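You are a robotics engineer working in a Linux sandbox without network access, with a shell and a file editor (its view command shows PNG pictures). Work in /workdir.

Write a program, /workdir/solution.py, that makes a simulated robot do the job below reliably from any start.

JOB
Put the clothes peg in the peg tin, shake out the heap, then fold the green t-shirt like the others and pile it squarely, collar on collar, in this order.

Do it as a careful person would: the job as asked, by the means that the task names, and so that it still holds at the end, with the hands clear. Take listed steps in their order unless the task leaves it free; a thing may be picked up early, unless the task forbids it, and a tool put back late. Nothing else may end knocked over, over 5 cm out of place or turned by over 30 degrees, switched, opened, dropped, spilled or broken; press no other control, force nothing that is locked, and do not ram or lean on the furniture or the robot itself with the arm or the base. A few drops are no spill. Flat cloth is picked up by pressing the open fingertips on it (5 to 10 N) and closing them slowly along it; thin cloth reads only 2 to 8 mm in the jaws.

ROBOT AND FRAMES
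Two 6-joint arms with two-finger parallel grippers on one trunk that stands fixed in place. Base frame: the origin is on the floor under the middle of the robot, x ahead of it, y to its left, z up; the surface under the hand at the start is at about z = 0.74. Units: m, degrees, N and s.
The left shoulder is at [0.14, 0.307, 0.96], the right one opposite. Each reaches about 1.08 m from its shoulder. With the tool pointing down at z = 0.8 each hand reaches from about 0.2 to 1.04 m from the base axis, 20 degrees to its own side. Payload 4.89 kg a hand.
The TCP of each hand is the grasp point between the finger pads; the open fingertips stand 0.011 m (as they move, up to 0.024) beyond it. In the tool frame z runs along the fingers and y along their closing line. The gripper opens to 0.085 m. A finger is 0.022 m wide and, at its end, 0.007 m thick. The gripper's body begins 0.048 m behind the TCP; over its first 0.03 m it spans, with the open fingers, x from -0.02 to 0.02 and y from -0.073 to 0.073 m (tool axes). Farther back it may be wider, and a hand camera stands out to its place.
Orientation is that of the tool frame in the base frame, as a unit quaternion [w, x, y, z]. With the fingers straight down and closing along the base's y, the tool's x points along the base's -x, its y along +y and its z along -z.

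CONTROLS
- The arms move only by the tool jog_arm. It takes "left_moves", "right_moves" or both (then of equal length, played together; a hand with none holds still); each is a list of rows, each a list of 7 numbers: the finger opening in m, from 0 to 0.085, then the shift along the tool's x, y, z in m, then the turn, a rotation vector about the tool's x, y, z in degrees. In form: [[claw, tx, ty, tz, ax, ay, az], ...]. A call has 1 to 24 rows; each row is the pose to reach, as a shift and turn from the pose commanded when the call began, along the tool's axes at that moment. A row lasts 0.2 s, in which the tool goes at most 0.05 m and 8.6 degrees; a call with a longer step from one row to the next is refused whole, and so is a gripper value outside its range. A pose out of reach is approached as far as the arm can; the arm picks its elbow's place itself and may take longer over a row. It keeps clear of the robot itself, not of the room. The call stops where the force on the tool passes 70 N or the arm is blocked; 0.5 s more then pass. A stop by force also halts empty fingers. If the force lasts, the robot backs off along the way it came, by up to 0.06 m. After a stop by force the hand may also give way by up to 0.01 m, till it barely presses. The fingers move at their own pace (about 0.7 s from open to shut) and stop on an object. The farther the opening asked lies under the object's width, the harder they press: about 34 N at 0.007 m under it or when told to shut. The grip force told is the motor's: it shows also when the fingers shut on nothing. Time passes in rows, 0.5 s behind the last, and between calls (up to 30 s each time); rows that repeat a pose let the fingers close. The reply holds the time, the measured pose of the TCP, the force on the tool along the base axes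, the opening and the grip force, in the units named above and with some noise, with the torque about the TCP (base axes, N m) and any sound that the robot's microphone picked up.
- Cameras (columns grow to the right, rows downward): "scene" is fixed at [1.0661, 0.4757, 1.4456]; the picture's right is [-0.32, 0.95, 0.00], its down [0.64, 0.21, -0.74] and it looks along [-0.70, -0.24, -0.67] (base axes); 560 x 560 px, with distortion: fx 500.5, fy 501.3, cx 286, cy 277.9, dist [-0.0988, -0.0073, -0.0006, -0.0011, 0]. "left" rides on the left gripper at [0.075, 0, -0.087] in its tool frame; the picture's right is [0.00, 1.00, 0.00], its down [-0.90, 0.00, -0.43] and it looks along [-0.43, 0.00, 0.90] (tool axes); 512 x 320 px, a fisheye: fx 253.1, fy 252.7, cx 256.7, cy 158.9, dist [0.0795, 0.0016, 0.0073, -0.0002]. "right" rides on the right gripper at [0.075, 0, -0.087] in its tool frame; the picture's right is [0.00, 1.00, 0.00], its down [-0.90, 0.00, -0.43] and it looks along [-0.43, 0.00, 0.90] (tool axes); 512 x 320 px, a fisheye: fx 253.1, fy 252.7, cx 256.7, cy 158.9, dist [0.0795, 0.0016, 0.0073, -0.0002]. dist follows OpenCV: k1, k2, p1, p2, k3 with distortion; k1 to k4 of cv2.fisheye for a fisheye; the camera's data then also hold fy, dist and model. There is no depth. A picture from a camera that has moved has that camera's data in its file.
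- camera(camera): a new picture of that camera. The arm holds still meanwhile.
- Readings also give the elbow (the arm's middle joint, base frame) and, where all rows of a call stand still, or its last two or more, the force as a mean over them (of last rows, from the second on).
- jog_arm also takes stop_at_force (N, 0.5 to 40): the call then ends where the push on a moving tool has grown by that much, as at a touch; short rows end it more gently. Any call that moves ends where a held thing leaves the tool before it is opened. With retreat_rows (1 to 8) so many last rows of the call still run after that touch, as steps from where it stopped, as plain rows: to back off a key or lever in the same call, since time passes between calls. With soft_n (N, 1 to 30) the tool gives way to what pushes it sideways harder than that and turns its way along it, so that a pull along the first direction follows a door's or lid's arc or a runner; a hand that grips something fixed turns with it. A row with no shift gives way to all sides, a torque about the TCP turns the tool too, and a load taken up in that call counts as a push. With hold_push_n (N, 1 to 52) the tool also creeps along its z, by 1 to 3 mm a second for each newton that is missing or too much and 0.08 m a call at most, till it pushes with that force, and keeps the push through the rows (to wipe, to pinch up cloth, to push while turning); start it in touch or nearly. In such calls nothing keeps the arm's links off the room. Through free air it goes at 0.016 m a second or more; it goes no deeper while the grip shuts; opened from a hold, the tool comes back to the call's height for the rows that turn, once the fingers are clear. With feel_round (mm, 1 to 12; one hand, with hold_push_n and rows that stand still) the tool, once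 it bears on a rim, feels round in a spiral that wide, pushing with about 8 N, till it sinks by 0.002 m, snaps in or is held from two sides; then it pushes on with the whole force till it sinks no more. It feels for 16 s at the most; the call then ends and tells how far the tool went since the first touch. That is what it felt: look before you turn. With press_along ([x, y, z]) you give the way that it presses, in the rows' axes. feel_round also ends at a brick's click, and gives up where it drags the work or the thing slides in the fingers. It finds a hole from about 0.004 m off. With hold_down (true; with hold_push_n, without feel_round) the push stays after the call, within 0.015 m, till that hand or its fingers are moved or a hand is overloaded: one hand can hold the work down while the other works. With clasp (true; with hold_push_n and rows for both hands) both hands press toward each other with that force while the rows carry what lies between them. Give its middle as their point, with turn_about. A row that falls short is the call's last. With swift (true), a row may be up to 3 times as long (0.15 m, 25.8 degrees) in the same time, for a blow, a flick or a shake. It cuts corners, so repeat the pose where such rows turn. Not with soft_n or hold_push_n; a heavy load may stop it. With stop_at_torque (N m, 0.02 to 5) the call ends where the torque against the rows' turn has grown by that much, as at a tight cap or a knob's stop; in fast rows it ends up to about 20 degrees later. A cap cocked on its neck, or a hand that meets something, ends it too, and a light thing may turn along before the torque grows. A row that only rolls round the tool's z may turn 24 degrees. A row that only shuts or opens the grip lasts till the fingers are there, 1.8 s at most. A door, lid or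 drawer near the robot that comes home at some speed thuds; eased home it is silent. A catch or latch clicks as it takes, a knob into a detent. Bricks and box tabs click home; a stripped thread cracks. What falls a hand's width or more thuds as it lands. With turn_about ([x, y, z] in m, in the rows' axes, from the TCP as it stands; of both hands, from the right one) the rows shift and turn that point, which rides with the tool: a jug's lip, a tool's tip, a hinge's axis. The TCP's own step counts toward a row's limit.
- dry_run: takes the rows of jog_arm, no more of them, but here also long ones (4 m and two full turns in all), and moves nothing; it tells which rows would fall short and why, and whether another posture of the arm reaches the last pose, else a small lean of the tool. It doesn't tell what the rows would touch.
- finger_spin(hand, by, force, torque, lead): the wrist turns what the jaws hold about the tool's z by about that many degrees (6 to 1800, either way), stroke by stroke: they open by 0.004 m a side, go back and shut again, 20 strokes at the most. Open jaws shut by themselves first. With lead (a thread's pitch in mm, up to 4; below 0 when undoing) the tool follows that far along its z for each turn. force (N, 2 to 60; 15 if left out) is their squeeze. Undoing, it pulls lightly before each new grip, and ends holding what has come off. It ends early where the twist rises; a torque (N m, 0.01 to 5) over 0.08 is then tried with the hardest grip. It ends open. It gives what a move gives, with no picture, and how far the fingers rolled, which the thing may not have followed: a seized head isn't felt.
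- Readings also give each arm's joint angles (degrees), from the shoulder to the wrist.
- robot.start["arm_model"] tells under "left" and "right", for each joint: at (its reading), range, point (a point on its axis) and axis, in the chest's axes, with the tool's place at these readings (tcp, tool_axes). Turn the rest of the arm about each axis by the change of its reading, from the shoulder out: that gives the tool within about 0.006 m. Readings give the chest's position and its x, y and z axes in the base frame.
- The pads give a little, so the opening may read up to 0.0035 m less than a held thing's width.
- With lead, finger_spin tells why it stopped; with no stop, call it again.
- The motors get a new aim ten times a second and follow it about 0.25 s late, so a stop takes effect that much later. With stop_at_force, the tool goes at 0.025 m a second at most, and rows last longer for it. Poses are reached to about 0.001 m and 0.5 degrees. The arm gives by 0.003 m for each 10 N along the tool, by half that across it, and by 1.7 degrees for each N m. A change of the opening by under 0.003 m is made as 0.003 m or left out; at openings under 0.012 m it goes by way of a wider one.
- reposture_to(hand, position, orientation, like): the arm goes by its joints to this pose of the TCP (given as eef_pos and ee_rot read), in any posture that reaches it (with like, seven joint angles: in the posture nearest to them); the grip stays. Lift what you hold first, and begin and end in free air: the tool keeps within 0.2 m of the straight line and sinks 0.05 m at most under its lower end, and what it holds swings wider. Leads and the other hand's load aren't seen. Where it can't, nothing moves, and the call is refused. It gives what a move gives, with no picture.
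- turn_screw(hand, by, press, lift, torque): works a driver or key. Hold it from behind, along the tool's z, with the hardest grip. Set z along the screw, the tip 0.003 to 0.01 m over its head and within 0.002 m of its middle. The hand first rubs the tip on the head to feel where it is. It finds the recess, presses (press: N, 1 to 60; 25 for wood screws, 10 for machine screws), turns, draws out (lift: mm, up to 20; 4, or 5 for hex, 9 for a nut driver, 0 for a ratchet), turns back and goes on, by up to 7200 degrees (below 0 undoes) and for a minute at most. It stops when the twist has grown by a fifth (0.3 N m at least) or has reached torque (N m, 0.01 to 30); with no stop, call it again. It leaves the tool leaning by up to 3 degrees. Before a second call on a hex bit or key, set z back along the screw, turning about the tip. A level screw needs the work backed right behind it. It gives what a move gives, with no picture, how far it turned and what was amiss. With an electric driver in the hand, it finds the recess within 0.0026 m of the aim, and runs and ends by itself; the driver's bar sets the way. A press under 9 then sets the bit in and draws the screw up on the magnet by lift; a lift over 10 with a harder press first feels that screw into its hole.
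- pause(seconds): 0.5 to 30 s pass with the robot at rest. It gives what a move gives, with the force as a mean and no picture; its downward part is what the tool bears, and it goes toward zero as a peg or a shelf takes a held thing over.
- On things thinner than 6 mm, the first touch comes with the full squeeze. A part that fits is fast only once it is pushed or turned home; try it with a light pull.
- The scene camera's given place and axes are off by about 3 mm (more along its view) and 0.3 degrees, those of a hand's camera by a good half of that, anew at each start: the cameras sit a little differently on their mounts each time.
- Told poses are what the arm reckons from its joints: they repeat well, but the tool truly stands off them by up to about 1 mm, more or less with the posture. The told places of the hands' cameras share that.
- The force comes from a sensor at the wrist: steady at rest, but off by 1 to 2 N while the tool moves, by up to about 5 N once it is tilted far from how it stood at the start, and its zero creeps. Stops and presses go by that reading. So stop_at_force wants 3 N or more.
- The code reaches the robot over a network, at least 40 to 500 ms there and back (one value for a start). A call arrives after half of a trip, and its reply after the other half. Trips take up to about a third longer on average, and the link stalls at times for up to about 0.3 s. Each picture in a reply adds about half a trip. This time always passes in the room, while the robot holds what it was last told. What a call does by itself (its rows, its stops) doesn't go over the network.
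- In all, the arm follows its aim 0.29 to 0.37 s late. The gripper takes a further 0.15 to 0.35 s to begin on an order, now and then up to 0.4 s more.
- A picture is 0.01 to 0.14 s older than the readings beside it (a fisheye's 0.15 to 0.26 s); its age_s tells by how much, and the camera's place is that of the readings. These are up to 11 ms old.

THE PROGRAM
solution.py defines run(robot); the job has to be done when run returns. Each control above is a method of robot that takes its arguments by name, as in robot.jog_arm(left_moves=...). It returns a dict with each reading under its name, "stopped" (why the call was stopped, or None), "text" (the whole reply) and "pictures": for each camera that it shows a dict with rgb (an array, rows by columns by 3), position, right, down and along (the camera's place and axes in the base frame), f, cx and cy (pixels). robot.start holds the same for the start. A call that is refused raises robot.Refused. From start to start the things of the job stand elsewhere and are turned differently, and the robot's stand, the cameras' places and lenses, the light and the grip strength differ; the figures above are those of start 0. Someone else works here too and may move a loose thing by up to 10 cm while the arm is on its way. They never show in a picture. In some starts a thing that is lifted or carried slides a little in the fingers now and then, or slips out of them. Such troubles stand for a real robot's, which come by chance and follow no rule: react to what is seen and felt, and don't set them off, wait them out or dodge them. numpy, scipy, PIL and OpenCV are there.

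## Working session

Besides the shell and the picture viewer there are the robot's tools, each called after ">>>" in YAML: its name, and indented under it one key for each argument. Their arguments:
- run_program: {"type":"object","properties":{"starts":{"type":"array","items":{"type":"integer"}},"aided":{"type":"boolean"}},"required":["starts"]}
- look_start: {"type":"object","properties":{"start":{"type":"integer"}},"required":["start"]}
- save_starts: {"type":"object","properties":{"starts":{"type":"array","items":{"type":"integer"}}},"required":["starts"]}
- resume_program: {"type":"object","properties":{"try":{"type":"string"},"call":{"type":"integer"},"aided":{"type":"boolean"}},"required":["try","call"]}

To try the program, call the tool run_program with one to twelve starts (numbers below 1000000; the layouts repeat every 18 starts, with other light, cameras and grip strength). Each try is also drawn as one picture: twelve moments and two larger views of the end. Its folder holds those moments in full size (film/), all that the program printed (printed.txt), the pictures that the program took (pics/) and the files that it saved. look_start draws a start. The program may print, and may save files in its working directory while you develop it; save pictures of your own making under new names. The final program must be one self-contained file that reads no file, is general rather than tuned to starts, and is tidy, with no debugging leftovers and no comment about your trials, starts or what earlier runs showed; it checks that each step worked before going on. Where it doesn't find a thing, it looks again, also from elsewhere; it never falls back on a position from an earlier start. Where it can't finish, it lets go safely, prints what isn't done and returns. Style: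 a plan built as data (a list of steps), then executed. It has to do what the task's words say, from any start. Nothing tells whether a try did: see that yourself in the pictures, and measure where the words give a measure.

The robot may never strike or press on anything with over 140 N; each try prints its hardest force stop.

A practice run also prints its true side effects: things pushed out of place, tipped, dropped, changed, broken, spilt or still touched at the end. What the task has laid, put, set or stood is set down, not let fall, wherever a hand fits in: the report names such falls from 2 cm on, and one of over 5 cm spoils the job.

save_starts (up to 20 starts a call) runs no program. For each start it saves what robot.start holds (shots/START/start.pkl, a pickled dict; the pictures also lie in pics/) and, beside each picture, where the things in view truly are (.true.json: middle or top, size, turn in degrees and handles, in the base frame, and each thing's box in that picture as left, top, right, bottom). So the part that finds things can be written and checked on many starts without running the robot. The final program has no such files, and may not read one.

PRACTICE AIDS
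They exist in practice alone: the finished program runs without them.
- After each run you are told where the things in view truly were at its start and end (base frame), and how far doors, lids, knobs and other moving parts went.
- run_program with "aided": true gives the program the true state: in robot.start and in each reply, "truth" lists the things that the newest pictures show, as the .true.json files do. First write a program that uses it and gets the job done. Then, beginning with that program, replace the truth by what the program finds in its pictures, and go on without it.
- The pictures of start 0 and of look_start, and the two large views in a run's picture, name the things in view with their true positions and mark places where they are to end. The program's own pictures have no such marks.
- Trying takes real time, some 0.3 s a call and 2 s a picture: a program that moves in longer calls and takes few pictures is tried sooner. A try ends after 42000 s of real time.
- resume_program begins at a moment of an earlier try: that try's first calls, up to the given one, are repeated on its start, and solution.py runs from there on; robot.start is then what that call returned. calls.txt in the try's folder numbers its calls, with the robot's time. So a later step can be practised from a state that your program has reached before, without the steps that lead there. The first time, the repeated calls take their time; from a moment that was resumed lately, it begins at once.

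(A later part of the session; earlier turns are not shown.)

```bash
cd /workdir && ls -la . src dev && wc -l src/* && cat src/a_head.py src/b_arms.py
```

```text
.:
total 96
drwxr-xr-x  8 agent agent  4096 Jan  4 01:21 .
drwxr-xr-x 22 root  root   4096 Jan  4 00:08 ..
drwxr-xr-x  2 agent agent  4096 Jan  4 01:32 dev
drwxr-xr-x  2 agent agent  4096 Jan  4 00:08 pics
drwxr-xr-x 39 agent agent  4096 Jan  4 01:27 runs
drwxr-xr-x 60 agent agent  4096 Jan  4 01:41 shots
-rw-r--r--  1 agent agent 65368 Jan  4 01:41 solution.py
drwxr-xr-x  2 agent agent  4096 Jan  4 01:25 src
drwxr-xr-x  3 agent agent  4096 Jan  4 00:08 start0

dev:
total 14804
drwxr-xr-x 2 agent agent    4096 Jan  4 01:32 .
drwxr-xr-x 8 agent agent    4096 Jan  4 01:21 ..
-rw-r--r-- 1 agent agent    1457 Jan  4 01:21 a.py
-rw-r--r-- 1 agent agent     358 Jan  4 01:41 b.py
-rw-r--r-- 1 agent agent    2990 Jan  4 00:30 base.py
-rw-r--r-- 1 agent agent     513 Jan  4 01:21 build.py
-rw-r--r-- 1 agent agent    2104 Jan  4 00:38 cam.py
-rw-r--r-- 1 agent agent    2349 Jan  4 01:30 chain.py
-rw-r--r-- 1 agent agent    5498 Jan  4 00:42 e1.py
-rw-r--r-- 1 agent agent    4813 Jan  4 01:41 fake.py
-rw-r--r-- 1 agent agent    1660 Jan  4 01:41 fakecloth.py
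-rw-r--r-- 1 agent agent    5001 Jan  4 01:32 hook.py
-rw-r--r-- 1 agent agent     914 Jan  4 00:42 kin.py
-rw-r--r-- 1 agent agent    1605 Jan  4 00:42 lab.py
-rw-r--r-- 1 agent agent     520 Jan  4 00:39 load.txt
-rw-r--r-- 1 agent agent    1207 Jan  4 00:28 m.py
-rw-r--r-- 1 agent agent 3688856 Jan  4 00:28 m0.png
-rw-r--r-- 1 agent agent 3587929 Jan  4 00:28 m1.png
-rw-r--r-- 1 agent agent 3607153 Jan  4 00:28 m2.png
-rw-r--r-- 1 agent agent     831 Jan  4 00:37 mont.py
-rw-r--r-- 1 agent agent    1206 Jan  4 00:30 t1.py
-rw-r--r-- 1 agent agent     592 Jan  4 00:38 t2.py
-rw-r--r-- 1 agent agent     279 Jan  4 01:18 t3.py
-rw-r--r-- 1 agent agent     943 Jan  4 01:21 u.py
-rw-r--r-- 1 agent agent    1794 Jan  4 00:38 util.py
-rw-r--r-- 1 agent agent   67955 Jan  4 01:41 v.png
-rw-r--r-- 1 agent agent 4093556 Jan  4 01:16 v2.png
-rw-r--r-- 1 agent agent    1063 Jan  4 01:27 x1.py

src:
total 80
drwxr-xr-x 2 agent agent  4096 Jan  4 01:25 .
drwxr-xr-x 8 agent agent  4096 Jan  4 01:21 ..
-rw-r--r-- 1 agent agent  2788 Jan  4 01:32 a_head.py
-rw-r--r-- 1 agent agent 10215 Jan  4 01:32 b_arms.py
-rw-r--r-- 1 agent agent 16644 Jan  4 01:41 c_see.py
-rw-r--r-- 1 agent agent 28898 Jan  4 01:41 e_job.py
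-rw-r--r-- 1 agent agent  1822 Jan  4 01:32 z_plan.py
   83 src/a_head.py
  195 src/b_arms.py
  319 src/c_see.py
  506 src/e_job.py
   45 src/z_plan.py
 1148 total
"""Puts the peg in its tin, shakes out the green t-shirt, folds it and lays it on the pile.

The shirt is opened with the help of gravity: hanging from anywhere, its lowest point is a corner, and
from corner to corner the hands work their way to the hem. Each fold is made by pinching the shirt at
both ends of the crease, lifting it and laying it down again; the last one is laid straight on the pile.
Lengths are in metres and angles in degrees.
"""
from collections import namedtuple

import cv2
import numpy as np
from scipy import ndimage
from scipy.optimize import least_squares
from scipy.spatial.transform import Rotation

HANDS = ("left", "right")
SIDE = {"left": 1.0, "right": -1.0}
OTHER = {"left": "right", "right": "left"}
OPEN, SHUT = 0.085, 0.0
UP = np.array([0.0, 0.0, 1.0])
ROUGH_TABLE_HEIGHT = 0.74
TIN_WIDTH, TIN_HEIGHT = 0.1, 0.04
SHIRT_LENGTH, SHIRT_WIDTH, SLEEVE_SPAN, SHIRT_AREA = 0.68, 0.5, 0.78, 0.36
SQUARE = np.array([[1, 1], [-1, 1], [-1, -1], [1, -1]]) / 2


class Setback(Exception):
    """A step didn't bring about what it should."""


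# ---------------------------------------------------------------- plane geometry

def heading(angle):
    return np.array([np.cos(np.radians(angle)), np.sin(np.radians(angle))])


def bearing(vector):
    return np.degrees(np.arctan2(vector[1], vector[0]))


def wrap(angle, period=360.0):
    return (angle + period / 2) % period - period / 2


def length(vector):
    return np.linalg.norm(vector, axis=-1)


def unit(vector):
    return vector / (length(vector)[..., None] + 1e-12)


class Frame:
    """An origin and a direction in the plane of the table."""

    def __init__(self, origin, angle):
        self.origin = np.array(origin, float)
        self.angle = float(angle)
        self.axes = np.array([heading(angle), heading(angle + 90)])

    def base(self, local):
        return self.origin + np.asarray(local, float) @ self.axes

    def local(self, base):
        return (np.asarray(base, float)[..., :2] - self.origin) @ self.axes.T


def bounding_box(points):
    """The smallest rectangle round the points: its frame, with x along the long side, and its size."""
    middle, size, angle = cv2.minAreaRect((points * 1000).astype(np.float32))
    return Frame(np.array(middle) / 1000, angle + 90 * (size[1] > size[0])), np.sort(size)[::-1] / 1000


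def extreme(points, direction, depth=0.008):
    """The middle of the points that lie farthest in a direction."""
    reach = points @ unit(np.asarray(direction, float))
    return points[reach > reach.max() - depth].mean(0)


def along_lines(corners, spacing=0.01):
    corners = np.asarray(corners, float)
    return np.vstack([np.linspace(a, b, max(2, int(length(b - a) / spacing) + 1))
                      for a, b in zip(corners, corners[1:])])


# ---------------------------------------------------------------- arms

TIP = 0.024
Goal = namedtuple("Goal", "position rotation opening", defaults=(None, None, None))
Pace = namedtuple("Pace", "step turn")
GENTLE, STEADY, BRISK, FLING = Pace(0.025, 8), Pace(0.045, 8), Pace(0.09, 20), Pace(0.146, 25)


def pointing_down(yaw=0.0, pitch=0.0, roll=0.0):
    """At yaw 0 the fingers close along y; pitch swings them ahead and roll to the left."""
    return Rotation.from_euler("yxz", [-pitch, roll, yaw], degrees=True) * Rotation.from_quat([0, 1, 0, 0])


class Reach:
    """What one arm can reach, and how far its tool has to lean for that."""

    SIDE_OFFSET, WRIST_LINK, TOOL_LENGTH = 0.134, 0.1, 0.242 + TIP
    SPAN = (0.22, 0.802)
    LEANS = np.radians(np.arange(-40.0, 100.1, 1.0))

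    def __init__(self, start, hand):
        self.side = SIDE[hand]
        self.shoulder = np.add(start["chest position"], start["arm_model"][hand]["point"][0])

    def azimuth(self, points):
        """The direction of the arm's plane, in radians, with the wrist over these points."""
        offset = np.asarray(points)[..., :2] - self.shoulder[:2]
        return (np.arctan2(offset[..., 1], offset[..., 0])
                + self.side * np.arcsin(np.minimum(1, self.SIDE_OFFSET / length(offset))))

    def across(self, points):
        angle = self.azimuth(points)
        return np.stack([-np.sin(angle), np.cos(angle), np.zeros_like(angle)], -1)

    def lean(self, points, rotations, table):
        """The rotations, leant as little as the arm needs, and how far each point stays out of reach."""
        axis = -self.across(points)[:, None]
        wished = rotations.apply(UP).reshape(-1, 1, 3)
        cos, sin = np.cos(self.LEANS)[:, None], np.sin(self.LEANS)[:, None]
        tool = wished * cos + np.cross(axis, wished) * sin + axis * (axis * wished).sum(-1)[..., None] * (1 - cos)
        wrist = points[:, None] - self.TOOL_LENGTH * tool
        across = self.across(wrist)
        forearm_end = wrist - self.WRIST_LINK * unit(np.cross(tool, across))
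        arm = forearm_end - self.shoulder
        span = length(arm - across * (arm * across).sum(-1)[..., None])
        miss = np.maximum(0, np.maximum(span - self.SPAN[1], self.SPAN[0] - span))
        miss += 5 * np.maximum(0, table + 0.135 - forearm_end[..., 2])
        best = np.argmin(miss + 0.01 * np.abs(self.LEANS), axis=1)
        leant = Rotation.from_rotvec(axis[:, 0] * self.LEANS[best, None]) * rotations
        return leant, miss[np.arange(len(best)), best]


class Arms:
    """Moves both hands through goals in the base frame. A hand's position is the tip of its shut fingers."""

    def __init__(self, robot):
        self.robot = robot
        self.table = ROUGH_TABLE_HEIGHT
        self.reach = {hand: Reach(robot.start, hand) for hand in HANDS}
        self.read(robot.start)
        self.wished = dict(self.rotation)
        self.opening = {hand: min(OPEN, self.gap(hand)) for hand in HANDS}

    def read(self, reply):
        self.reply = reply
        self.rotation = {hand: Rotation.from_quat(np.roll(reply[hand + "_ee_rot"], -1)) for hand in HANDS}
        self.tcp = {hand: np.array(reply[hand + "_eef_pos"], float) for hand in HANDS}
        self.position = {hand: self.tcp[hand] + self.rotation[hand].apply(TIP * UP) for hand in HANDS}

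    def gap(self, hand):
        return self.reply[hand + "_finger_gap"]

    def force(self, hand):
        return np.array(self.reply.get(hand + "_mean force", self.reply[hand + "_ft_force"]), float)

    def holds(self, hand):
        return self.opening[hand] == SHUT and 0.0006 < self.gap(hand) < 0.03

    def shortfall(self, hand, points):
        return self.reach[hand].lean(np.reshape(points, (-1, 3)), pointing_down(), self.table)[1]

    def upright_margin(self, hand, places):
        """How much farther out than these places the hand could still stand upright on the table."""
        return 0.91 - length(places[..., :2] - self.reach[hand].shoulder[:2])

    def elbow_room(self, left, right):
        """How far the nearer hand stays from the arm that reaches past it."""
        return np.max([((left - right)[..., :2] * self.reach[hand].across(place)[..., :2]).sum(-1)
                       for hand, place in zip(HANDS, (left, right))], axis=0)

    def easy_yaw(self, hand, point, yaw, period=180.0):
        """Of the yaws that come to the same for the fingers, the one nearest the middle of the wrist's range."""
        middle = np.degrees(self.reach[hand].azimuth(point)) - 25 * SIDE[hand]
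        return middle + wrap(yaw - middle, period)

    def leg_rows(self, starts, goals, pace, least):
        """Rows along one straight leg, spaced so that no hand goes or turns faster than the pace."""
        def poses(hand, parts):
            start, goal = starts[hand], goals[hand]
            points = start.position + parts[:, None] * (goal.position - start.position)
            turn = Rotation.from_rotvec(parts[:, None] * (start.rotation.inv() * goal.rotation).as_rotvec())
            turns = self.reach[hand].lean(points, start.rotation * turn, self.table)[0]
            return points - turns.apply(TIP * UP), turns

        fine = np.linspace(0, 1, 21)
        effort = np.full(len(fine) - 1, least / (len(fine) - 1))
        for hand in starts:
            points, turns = poses(hand, fine)
            effort = np.max([effort, length(np.diff(points, axis=0)) / pace.step,
                             np.degrees((turns[:-1].inv() * turns[1:]).magnitude()) / pace.turn], axis=0)
        effort = np.r_[0, np.cumsum(effort)]
        parts = np.interp(np.linspace(0, effort[-1], int(np.ceil(effort[-1] - 1e-6)) + 1)[1:], effort, fine)
        return {hand: list(zip(*poses(hand, parts), np.interp(parts, [0, 1], [starts[hand].opening,
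                                                                             goals[hand].opening])))
                for hand in starts}

    def move(self, *legs, pace=BRISK, **options):
        """Each leg maps hands to goals; it may also give its own "pace" and its least number of "rows"."""
        now = {hand: Goal(self.position[hand], self.wished[hand], self.opening[hand])
               for hand in HANDS if any(hand in leg for leg in legs)}
        tracks = {hand: [] for hand in now}
        for leg in legs:
            goals = {hand: Goal(*(old if new is None else new for old, new in zip(now[hand], leg.get(hand, Goal()))))
                     for hand in now}
            for hand, rows in self.leg_rows(now, goals, leg.get("pace", pace), leg.get("rows", 1)).items():
                tracks[hand] += rows
            now = goals
        self.wished.update({hand: goal.rotation for hand, goal in now.items()})
        if any(leg.get("pace", pace).step > STEADY.step for leg in legs):
            options["swift"] = True
        count = len(next(iter(tracks.values())))
        for first in range(0, count, 24):
            moves = {hand + "_moves": self.jog_rows(hand, rows[first:first + 24], "swift" in options)
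                     for hand, rows in tracks.items()}
            self.read(self.robot.jog_arm(**moves, **options))
            self.opening.update({hand: moves[hand + "_moves"][-1][0] for hand in tracks})
            if self.reply["stopped"]:
                if "stop_at_force" not in options:
                    raise Setback("a move was cut short: " + self.reply["stopped"])
                return True
        return False

    def jog_rows(self, hand, poses, swift):
        """Poses of the TCP as rows of jog_arm, held within its limits for one row."""
        longest, widest = (0.149, np.radians(25.5)) if swift else (0.0495, np.radians(8.5))
        position, rotation = self.tcp[hand], self.rotation[hand]
        back = rotation.inv()
        rows = []
        for point, turn, opening in poses:
            shift, swing = point - position, (rotation.inv() * turn).as_rotvec()
            position = position + shift * min(1, longest / (length(shift) + 1e-12))
            rotation = rotation * Rotation.from_rotvec(swing * min(1, widest / (length(swing) + 1e-12)))
            rows.append([float(opening)] + back.apply(position - self.tcp[hand]).tolist()
                        + (back * rotation).as_rotvec(degrees=True).tolist())
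        return rows

    def shifted(self, hands, shift, opening=None):
        return {hand: Goal(self.position[hand] + shift, None, opening) for hand in hands}

    def touch_down(self, hand, depth):
        """Lowers a hand till it touches; gives the height of what it touches."""
        if not self.move(self.shifted([hand], -depth * UP), pace=Pace(0.003, 8), stop_at_force=4):
            raise Setback("the hand found nothing to touch")
        return self.position[hand][2] + drawn_back(self.gap(hand))


def drawn_back(opening):
    """How far the fingertips draw back toward the wrist as they open."""
    return np.interp(opening, [0.02, 0.04, 0.06, 0.075, OPEN], [0, 0.0015, 0.005, 0.009, 0.013])


class Hold:
    """Both hands with the shirt between them. They keep their grips on it wherever they carry it."""

    def __init__(self, arms, angle=None):
        line = (arms.position["left"] - arms.position["right"])[:2]
        back = Rotation.from_euler("z", 90 - bearing(line) if angle is None else -angle, degrees=True)
        self.arms, self.width = arms, length(line)
        self.grips = {hand: back * arms.wished[hand] for hand in HANDS}

    def at(self, frame, x, height, slack=0.0, opening=None, **timing):
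        """The leg that brings the hands to both sides of a frame's x axis, at a height over the table."""
        turn = Rotation.from_euler("z", frame.angle, degrees=True)
        return {hand: Goal(np.r_[frame.base([x, SIDE[hand] * (self.width - slack) / 2]), self.arms.table + height],
                           turn * self.grips[hand], opening) for hand in HANDS} | timing

    def farthest(self, frame, x, height):
        """As much of the way to x as both arms can go."""
        while any(self.arms.shortfall(hand, goal.position)[0] for hand, goal in self.at(frame, x, height).items()):
            if frame.base([x, 0])[0] < 0.5:
                break
            x -= 0.01
        return x
```

```bash
cd /workdir && cat src/c_see.py
```

```text
# ---------------------------------------------------------------- pictures

OPEN_FINGERS = [np.array(outline) for outline in (
    [[0, 300], [48, 250], [105, 246], [148, 190], [175, 192], [177, 235], [160, 305], [352, 305], [335, 235],
     [338, 190], [364, 189], [410, 245], [465, 247], [511, 300], [511, 319], [0, 319]],)]
FINGERS_FIRST_ROW = 160


def grown(mask, pixels):
    disc = cv2.getStructuringElement(cv2.MORPH_ELLIPSE, (2 * pixels + 1,) * 2)
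    return cv2.dilate(mask.astype(np.uint8), disc) > 0


def shrunk(mask, pixels):
    return ~grown(~mask, pixels)


def patches(mask, least=1):
    """The connected parts of a mask, the largest first."""
    _, labels, stats, _ = cv2.connectedComponentsWithStats(mask.astype(np.uint8))
    areas = stats[1:, cv2.CC_STAT_AREA]
    return [labels == index + 1 for index in np.argsort(-areas)[:20] if areas[index] >= least]


class View:
    """A picture with its camera. Colours are told apart by the ratios green : red and blue : green."""

    def __init__(self, picture, fingers_open=True, tints=None):
        self.tints = tints
        self.rgb = np.asarray(picture["rgb"], np.float32)
        self.eye = np.array(picture["position"], float)
        self.axes = np.array([picture["right"], picture["down"], picture["along"]], float)
        self.focal = np.array([picture["f"], picture.get("fy", picture["f"])])
        self.middle = np.array([picture["cx"], picture["cy"]])
        self.dist = np.array(picture.get("dist", np.zeros(5)), float)
        self.fisheye = picture.get("model") == "fisheye"
        red, green, blue = np.moveaxis(np.log(cv2.GaussianBlur(self.rgb, (0, 0), 0.8) + 6), -1, 0)
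        self.greenness, self.blueness, self.lightness = green - red, blue - green, red
        self.clear = np.ones(red.shape, np.float32)
        if self.fisheye and fingers_open:
            cv2.fillPoly(self.clear, OPEN_FINGERS, 0)
        elif self.fisheye:
            self.clear[FINGERS_FIRST_ROW:] = 0

    def project(self, points):
        """The pixels of points in the base frame; far outside where the lens doesn't see them."""
        x, y, z = np.moveaxis(((points - self.eye) @ self.axes.T).astype(np.float32), -1, 0)
        k = self.dist.tolist()
        if self.fisheye:
            radius = np.hypot(x, y) + 1e-9
            angle = np.arctan2(radius, z)
            s = angle * angle
            scale = angle * (1 + s * (k[0] + s * (k[1] + s * (k[2] + s * k[3])))) / radius
            x, y, seen = x * scale, y * scale, angle < 1.3
        else:
            x, y = x / np.maximum(z, 1e-2), y / np.maximum(z, 1e-2)
            s = x * x + y * y
            scale = 1 + s * (k[0] + s * (k[1] + s * k[4]))
            x, y, seen = (x * scale + 2 * k[2] * x * y + k[3] * (s + 2 * x * x),
                          y * scale + k[2] * (s + 2 * y * y) + 2 * k[3] * x * y, s < 1.2)
        return np.where(seen[..., None], np.stack([x, y], -1) * self.focal + self.middle, -99).astype(np.float32)

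    def shirt(self):
        """The pixels of green cloth."""
        share = (self.greenness - self.tints.table_greenness) / (self.tints.greenness - self.tints.table_greenness)
        not_blue = self.blueness < self.tints.blueness + 0.21
        core = grown(shrunk((share > 0.6) & not_blue, 1), 1)
        return core | (grown(core, 1) & not_blue & (share > 0.4))

    def pile(self):
        """The pixels of blue things."""
        cool = self.greenness + self.blueness
        sure = shrunk((self.blueness > self.tints.blueness + 0.26)
                      & (cool > self.tints.greenness + self.tints.blueness + 0.08), 2)
        if sure.sum() < 50:
            return sure
        blueness, coolness = np.median(self.blueness[sure]), np.median(cool[sure])
        core = grown(shrunk((self.blueness > blueness - 0.15) & (cool > coolness - 0.25), 1), 1)
        return core | (grown(core, 1) & (cool > coolness - 0.5) & (self.blueness > blueness - 0.35))


class Chart:
    """Pictures laid flat on a level plane, in cells of equal size."""

    def __init__(self, views, height, middle, half_size, cell=0.0025):
        self.views, self.cell = views, cell
        self.corner = np.asarray(middle, float) - half_size
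        rows, columns = (np.arange(int(2 * half / cell)) * cell for half in np.broadcast_to(half_size, 2))
        self.grid = self.corner + np.stack(np.meshgrid(rows, columns, indexing="ij"), -1)
        points = np.dstack([self.grid, np.full(self.grid.shape[:2], height)])
        self.pixels = [view.project(points) for view in views]
        self.seen_by = self.layers(lambda view: view.clear) > 0.99
        self.seen = self.seen_by.any(0)
        distances = np.array([length(self.grid - view.eye[:2]) for view in views])
        self.nearest = np.argmin(distances + 10 * ~self.seen_by, axis=0)

    def layers(self, quantity):
        return np.array([cv2.remap(quantity(view).astype(np.float32), pixels, None, cv2.INTER_LINEAR)
                         for view, pixels in zip(self.views, self.pixels)])

    def of(self, quantity):
        """A quantity in each cell, taken from the camera that is most nearly over it."""
        return np.take_along_axis(self.layers(quantity), self.nearest[None], 0)[0] * self.seen

    def of_colours(self):
        """The logarithms of red, green and blue in each cell."""
        return np.log(np.dstack([self.of(lambda view: view.rgb[..., k]) for k in range(3)]) + 20)

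    def mean_over(self, cells, offsets):
        """For each cell, the mean of the cells that lie at these offsets from it."""
        steps = np.round(offsets / self.cell).astype(int)
        radius = np.abs(steps).max()
        kernel = np.zeros((2 * radius + 1,) * 2, np.float32)
        kernel[tuple((steps + radius).T)] = 1
        return cv2.filter2D(np.asarray(cells, np.float32), -1, kernel / kernel.sum(), borderType=cv2.BORDER_CONSTANT)

    def at(self, cells, points):
        index = np.moveaxis((np.asarray(points) - self.corner) / self.cell, -1, 0)
        return ndimage.map_coordinates(np.asarray(cells, np.float32), index, order=1, mode="nearest")

    def cells(self, distance):
        return max(1, int(round(distance / self.cell)))

    def area(self, mask):
        return mask.sum() * self.cell ** 2

    def against_surroundings(self, quantity):
        """For each picture, a quantity less its median over the neighbourhood; NaN where it isn't seen."""
        result = []
        for layer, seen in zip(self.layers(quantity), self.seen_by):
            if seen.any():
                stride = self.cells(0.015)
                coarse = ndimage.median_filter(np.where(seen, layer, np.median(layer[seen]))[::stride, ::stride], 15)
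                layer = layer - cv2.resize(coarse, layer.shape[::-1])
            result.append(np.where(seen, layer, np.nan))
        return np.array(result)

    def agreed(self, masks):
        """Where all pictures that see a place find the same, as they do only at about the plane's height."""
        near = [grown(mask, self.cells(0.012)) | ~seen for mask, seen in zip(masks, self.seen_by)]
        return np.all(near, axis=0) & np.take_along_axis(masks, self.nearest[None], 0)[0]

    def is_whole(self, mask):
        inside = np.zeros_like(mask)
        inside[1:-1, 1:-1] = self.seen[1:-1, 1:-1]
        return not (grown(mask, 2) & ~inside).any()


Tints = namedtuple("Tints", "greenness blueness table_greenness")


def find_heap(chart):
    """The greenest spot of a chart, and the colours that the shirt and the table have in its camera."""
    greenness, blueness = chart.of(lambda view: view.greenness), chart.of(lambda view: view.blueness)
    green = np.where(chart.seen, np.minimum(greenness, 0.35) - 1.5 * np.maximum(0, blueness + 0.06), -0.3)
    place = chart.grid.reshape(-1, 2)[cv2.blur(green, (chart.cells(0.13),) * 2).argmax()]
    distance = np.where(chart.seen, length(chart.grid - place), np.inf)
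    heap, around = distance < 0.05, np.abs(distance - 0.18) < 0.04
    if not heap.any() or not around.any() or np.median(greenness[heap]) < np.median(greenness[around]) + 0.17:
        return None, None
    return place, Tints(np.median(greenness[heap]), np.median(blueness[heap]), np.median(greenness[around]))


def find_peg(chart):
    """A slim red thing with nothing but table round it; its frame has x along it."""
    redness = chart.against_surroundings(lambda view: view.blueness / 3 - view.greenness)
    strength = np.nan_to_num(np.take_along_axis(redness, chart.nearest[None], 0)[0])
    red = chart.agreed(redness > 0.09)
    found = []
    for patch in patches(grown(red, chart.cells(0.009))):
        peak = np.percentile(strength[patch & red], 90)
        frame, size = bounding_box(chart.grid[patch & (strength > 0.35 * peak)])
        rim = grown(patch, chart.cells(0.008)) & ~patch
        if 0.04 < size[0] < 0.095 and size[1] < 0.03 and chart.is_whole(patch):
            found.append((peak - 2 * np.abs(strength[rim]).mean() - 4 * abs(size[0] - 0.072), frame))
    score, frame = max(found, key=lambda entry: entry[0], default=(0, None))
    return frame if score > 0.03 else None


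def find_tin(chart):
    """A yellow thing with a square rim and plain table round it."""
    colours = chart.of_colours()
    slopes = np.stack([ndimage.gaussian_filter(colours, [0.003 / chart.cell] * 2 + [0], order) / chart.cell
                       for order in ([1, 0, 0], [0, 1, 0])], -1) * shrunk(chart.seen, 3)[..., None, None]
    square = SQUARE[[0, 1, 2, 3, 0]] * TIN_WIDTH
    busy = np.tanh(length(length(slopes)) / 20)
    yellow = chart.of(lambda view: (view.blueness < -0.33) & (view.greenness < 0.06))
    best = (0.2, None)
    for angle in range(0, 90, 5):
        frame = Frame([0, 0], angle)
        strengths = np.tanh(np.linalg.norm(slopes @ frame.axes.T.astype(np.float32), axis=2) / 20)
        lengthwise = strengths[..., 1] - strengths[..., 0]
        sides = [chart.mean_over(lengthwise * (-1) ** k, frame.base(np.linspace(*square[k:k + 2], 21)[3:-3]))
                 for k in range(4)]
        score = (np.min(sides, 0) + np.mean(sides, 0) - 1.5 * chart.mean_over(busy, along_lines(frame.base(1.7 * square)))
                 - (chart.mean_over(yellow, along_lines(frame.base(0.9 * square))) < 0.5))
        if score.max() > best[0]:
            best = (score.max(), Frame(chart.grid.reshape(-1, 2)[score.argmax()], angle))
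    DBG('tin score', best[0])  #dbg
    return best[1]


def lies_in_tin(chart, tin):
    """Whether something as large as the peg, and much redder than the tin, lies on its floor."""
    floor = np.abs(tin.local(chart.grid)).max(-1) < 0.42 * TIN_WIDTH
    redness = chart.of(lambda view: view.blueness / 3 - view.greenness)
    red = floor & (redness > np.median(redness[floor]) + 0.3)
    DBG('red in tin', chart.area(red) * 1e4, np.percentile(redness[floor], [10, 50, 80, 93]))  #dbg
    return chart.area(red) > 0.0003


Pile = namedtuple("Pile", "frame length width")


def find_pile(chart):
    """The top shirt of the pile; its frame lies in its middle, with x toward the collar."""
    for patch in patches(chart.of(View.pile) > 0.5, 0.05 / chart.cell ** 2):
        points = chart.grid[patch]
        frame, size = bounding_box(points)
        if chart.area(patch) < 0.85 * size.prod() or not 1.15 < size[0] / size[1] < 1.6 or not chart.is_whole(patch):
            continue
        x, y = frame.local(points).T
        flanks = np.abs(np.abs(y) / size[1] - 0.45) < 0.02
        if np.ptp(x[flanks]) / 2 + x[flanks].min() > 0:
            frame, x, y = Frame(frame.origin, frame.angle + 180), -x, -y
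        stations = np.linspace(-0.4, 0.3, 15) * size[0]
        edges = np.array([[f(y[np.abs(x - station) < 0.005]) for f in (np.min, np.max)] for station in stations])
        slope, offset = np.polyfit(stations, edges.mean(1), 1)
        frame = Frame(frame.base([0, offset]), frame.angle + np.degrees(slope))
        x = frame.local(points)[:, 0]
        return Pile(Frame(frame.base([(x.min() + x.max()) / 2, 0]), frame.angle), np.ptp(x), np.median(np.diff(edges)))
    return None


def find_table_edge(chart, things):
    """The table's near edge: the sharpest straight change of colour between the robot and the things."""
    colours = [chart.of(lambda view: view.greenness), chart.of(lambda view: view.blueness)]
    depths, best = np.arange(-0.16, -0.008, 0.004), (-1, None)
    for angle in np.arange(-25, 25.1, 1.0):
        local = Frame([0, 0], angle).local(things)
        frame = Frame(local[:, 0].min() * heading(angle), angle)
        line = np.stack(np.meshgrid(depths, np.linspace(local[:, 1].min(), local[:, 1].max(), 40), indexing="ij"), -1)
        inner, outer = frame.base(line + [0.007, 0]), frame.base(line - [0.007, 0])
        seen = (chart.at(chart.seen, inner) > 0.99) & (chart.at(chart.seen, outer) > 0.99)
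        steps = [np.clip(chart.at(colour, inner) - chart.at(colour, outer), -0.12, 0.12) * seen for colour in colours]
        score = np.hypot(*np.mean(steps, axis=2))
        if score.max() > best[0]:
            best = (score.max(), Frame(frame.base([depths[score.argmax()], 0]), angle))
    return best[1]


class Outline:
    """The green shirt as it is seen from above."""

    def __init__(self, chart):
        self.chart = chart
        self.green = chart.of(View.shirt) > 0.5
        parts = patches(shrunk(grown(self.green, 2), 2), 0.001 / chart.cell ** 2)
        if not parts:
            raise Setback("the green t-shirt isn't in view")
        self.mask = ndimage.binary_fill_holes(parts[0])
        self.points = chart.grid[self.mask]
        self.middle = self.points.mean(0)
        self.area = chart.area(self.mask)
        inside, outside = (cv2.distanceTransform(mask.astype(np.uint8), cv2.DIST_L2, 5)
                           for mask in (self.mask, ~self.mask))
        self.depths = cv2.GaussianBlur(inside - outside, (0, 0), 1) * chart.cell

    def depth(self, points):
        """How far points lie inside the outline; negative outside."""
        return self.chart.at(self.depths, points)

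    def tip(self, direction, inset):
        """Where to pinch the tip that points most nearly in a direction, and the way that it points."""
        end = extreme(self.points, direction, 0.005)
        outward = unit(end - self.points[length(self.points - end) < 0.06].mean(0))
        return Frame(end - inset * outward, bearing(outward))

    def shows_print(self):
        """Whether the light, thin strokes of the print on the shirt's front are to be seen."""
        lightness = self.chart.of(lambda view: view.lightness)
        inner = self.depths > 0.012
        disc = cv2.getStructuringElement(cv2.MORPH_ELLIPSE, (self.chart.cells(0.05),) * 2)
        background = np.maximum(cv2.morphologyEx(lightness, cv2.MORPH_OPEN, disc), np.median(lightness[inner]))
        DBG('print area', *[self.chart.area(inner & (lightness > background + t)) * 1e4 for t in (0.3, 0.45, 0.6)])  #dbg
        return self.chart.area(inner & (lightness > background + 0.45)) > 0.0008

    def cuts(self, frame, axis, stations):
        """Where lines across one axis of a frame enter and leave the outline; NaN where they miss it."""
        local = frame.local(self.points)
        cuts = [local[np.abs(local[:, axis] - station) < 0.004, 1 - axis] for station in stations]
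        return np.array([[cut.min(), cut.max()] if len(cut) else [np.nan] * 2 for cut in cuts])


Body = namedtuple("Body", "frame width skew reach roughness")


def find_body(outline, angle, side_length):
    """The end of the shirt's body that lies against an angle, a straight edge between two parallel sides.
    The frame stands in the middle of that edge, with x along the body; reach is the way to the other end."""
    right, left = (extreme(outline.points, heading(angle + turn)) for turn in (-135, 135))
    frame = Frame((left + right) / 2, bearing(left - right) - 90)
    stations = np.linspace(0.2, 1, 12) * side_length
    sides = outline.cuts(frame, 0, stations)
    if np.isnan(sides).any():
        return None
    slope, offset = np.polyfit(stations, sides.mean(1), 1)
    frame = Frame(frame.base([0, offset]), frame.angle + np.degrees(np.arctan(slope)))
    sides = outline.cuts(frame, 0, stations)
    width = np.median(np.diff(sides))
    stations = np.linspace(-0.4, 0.4, 21) * width
    ends = outline.cuts(frame, 1, stations)
    if np.isnan(ends).any():
        return None
    skew, start = np.polyfit(stations, ends[:, 0], 1)
    roughness = max(np.ptp(sides, axis=0).max(), np.ptp(ends[:, 0] - skew * stations))
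    return Body(Frame(frame.base([start, 0]), frame.angle), width, skew, ends[:, 1].max() - start, roughness)
```

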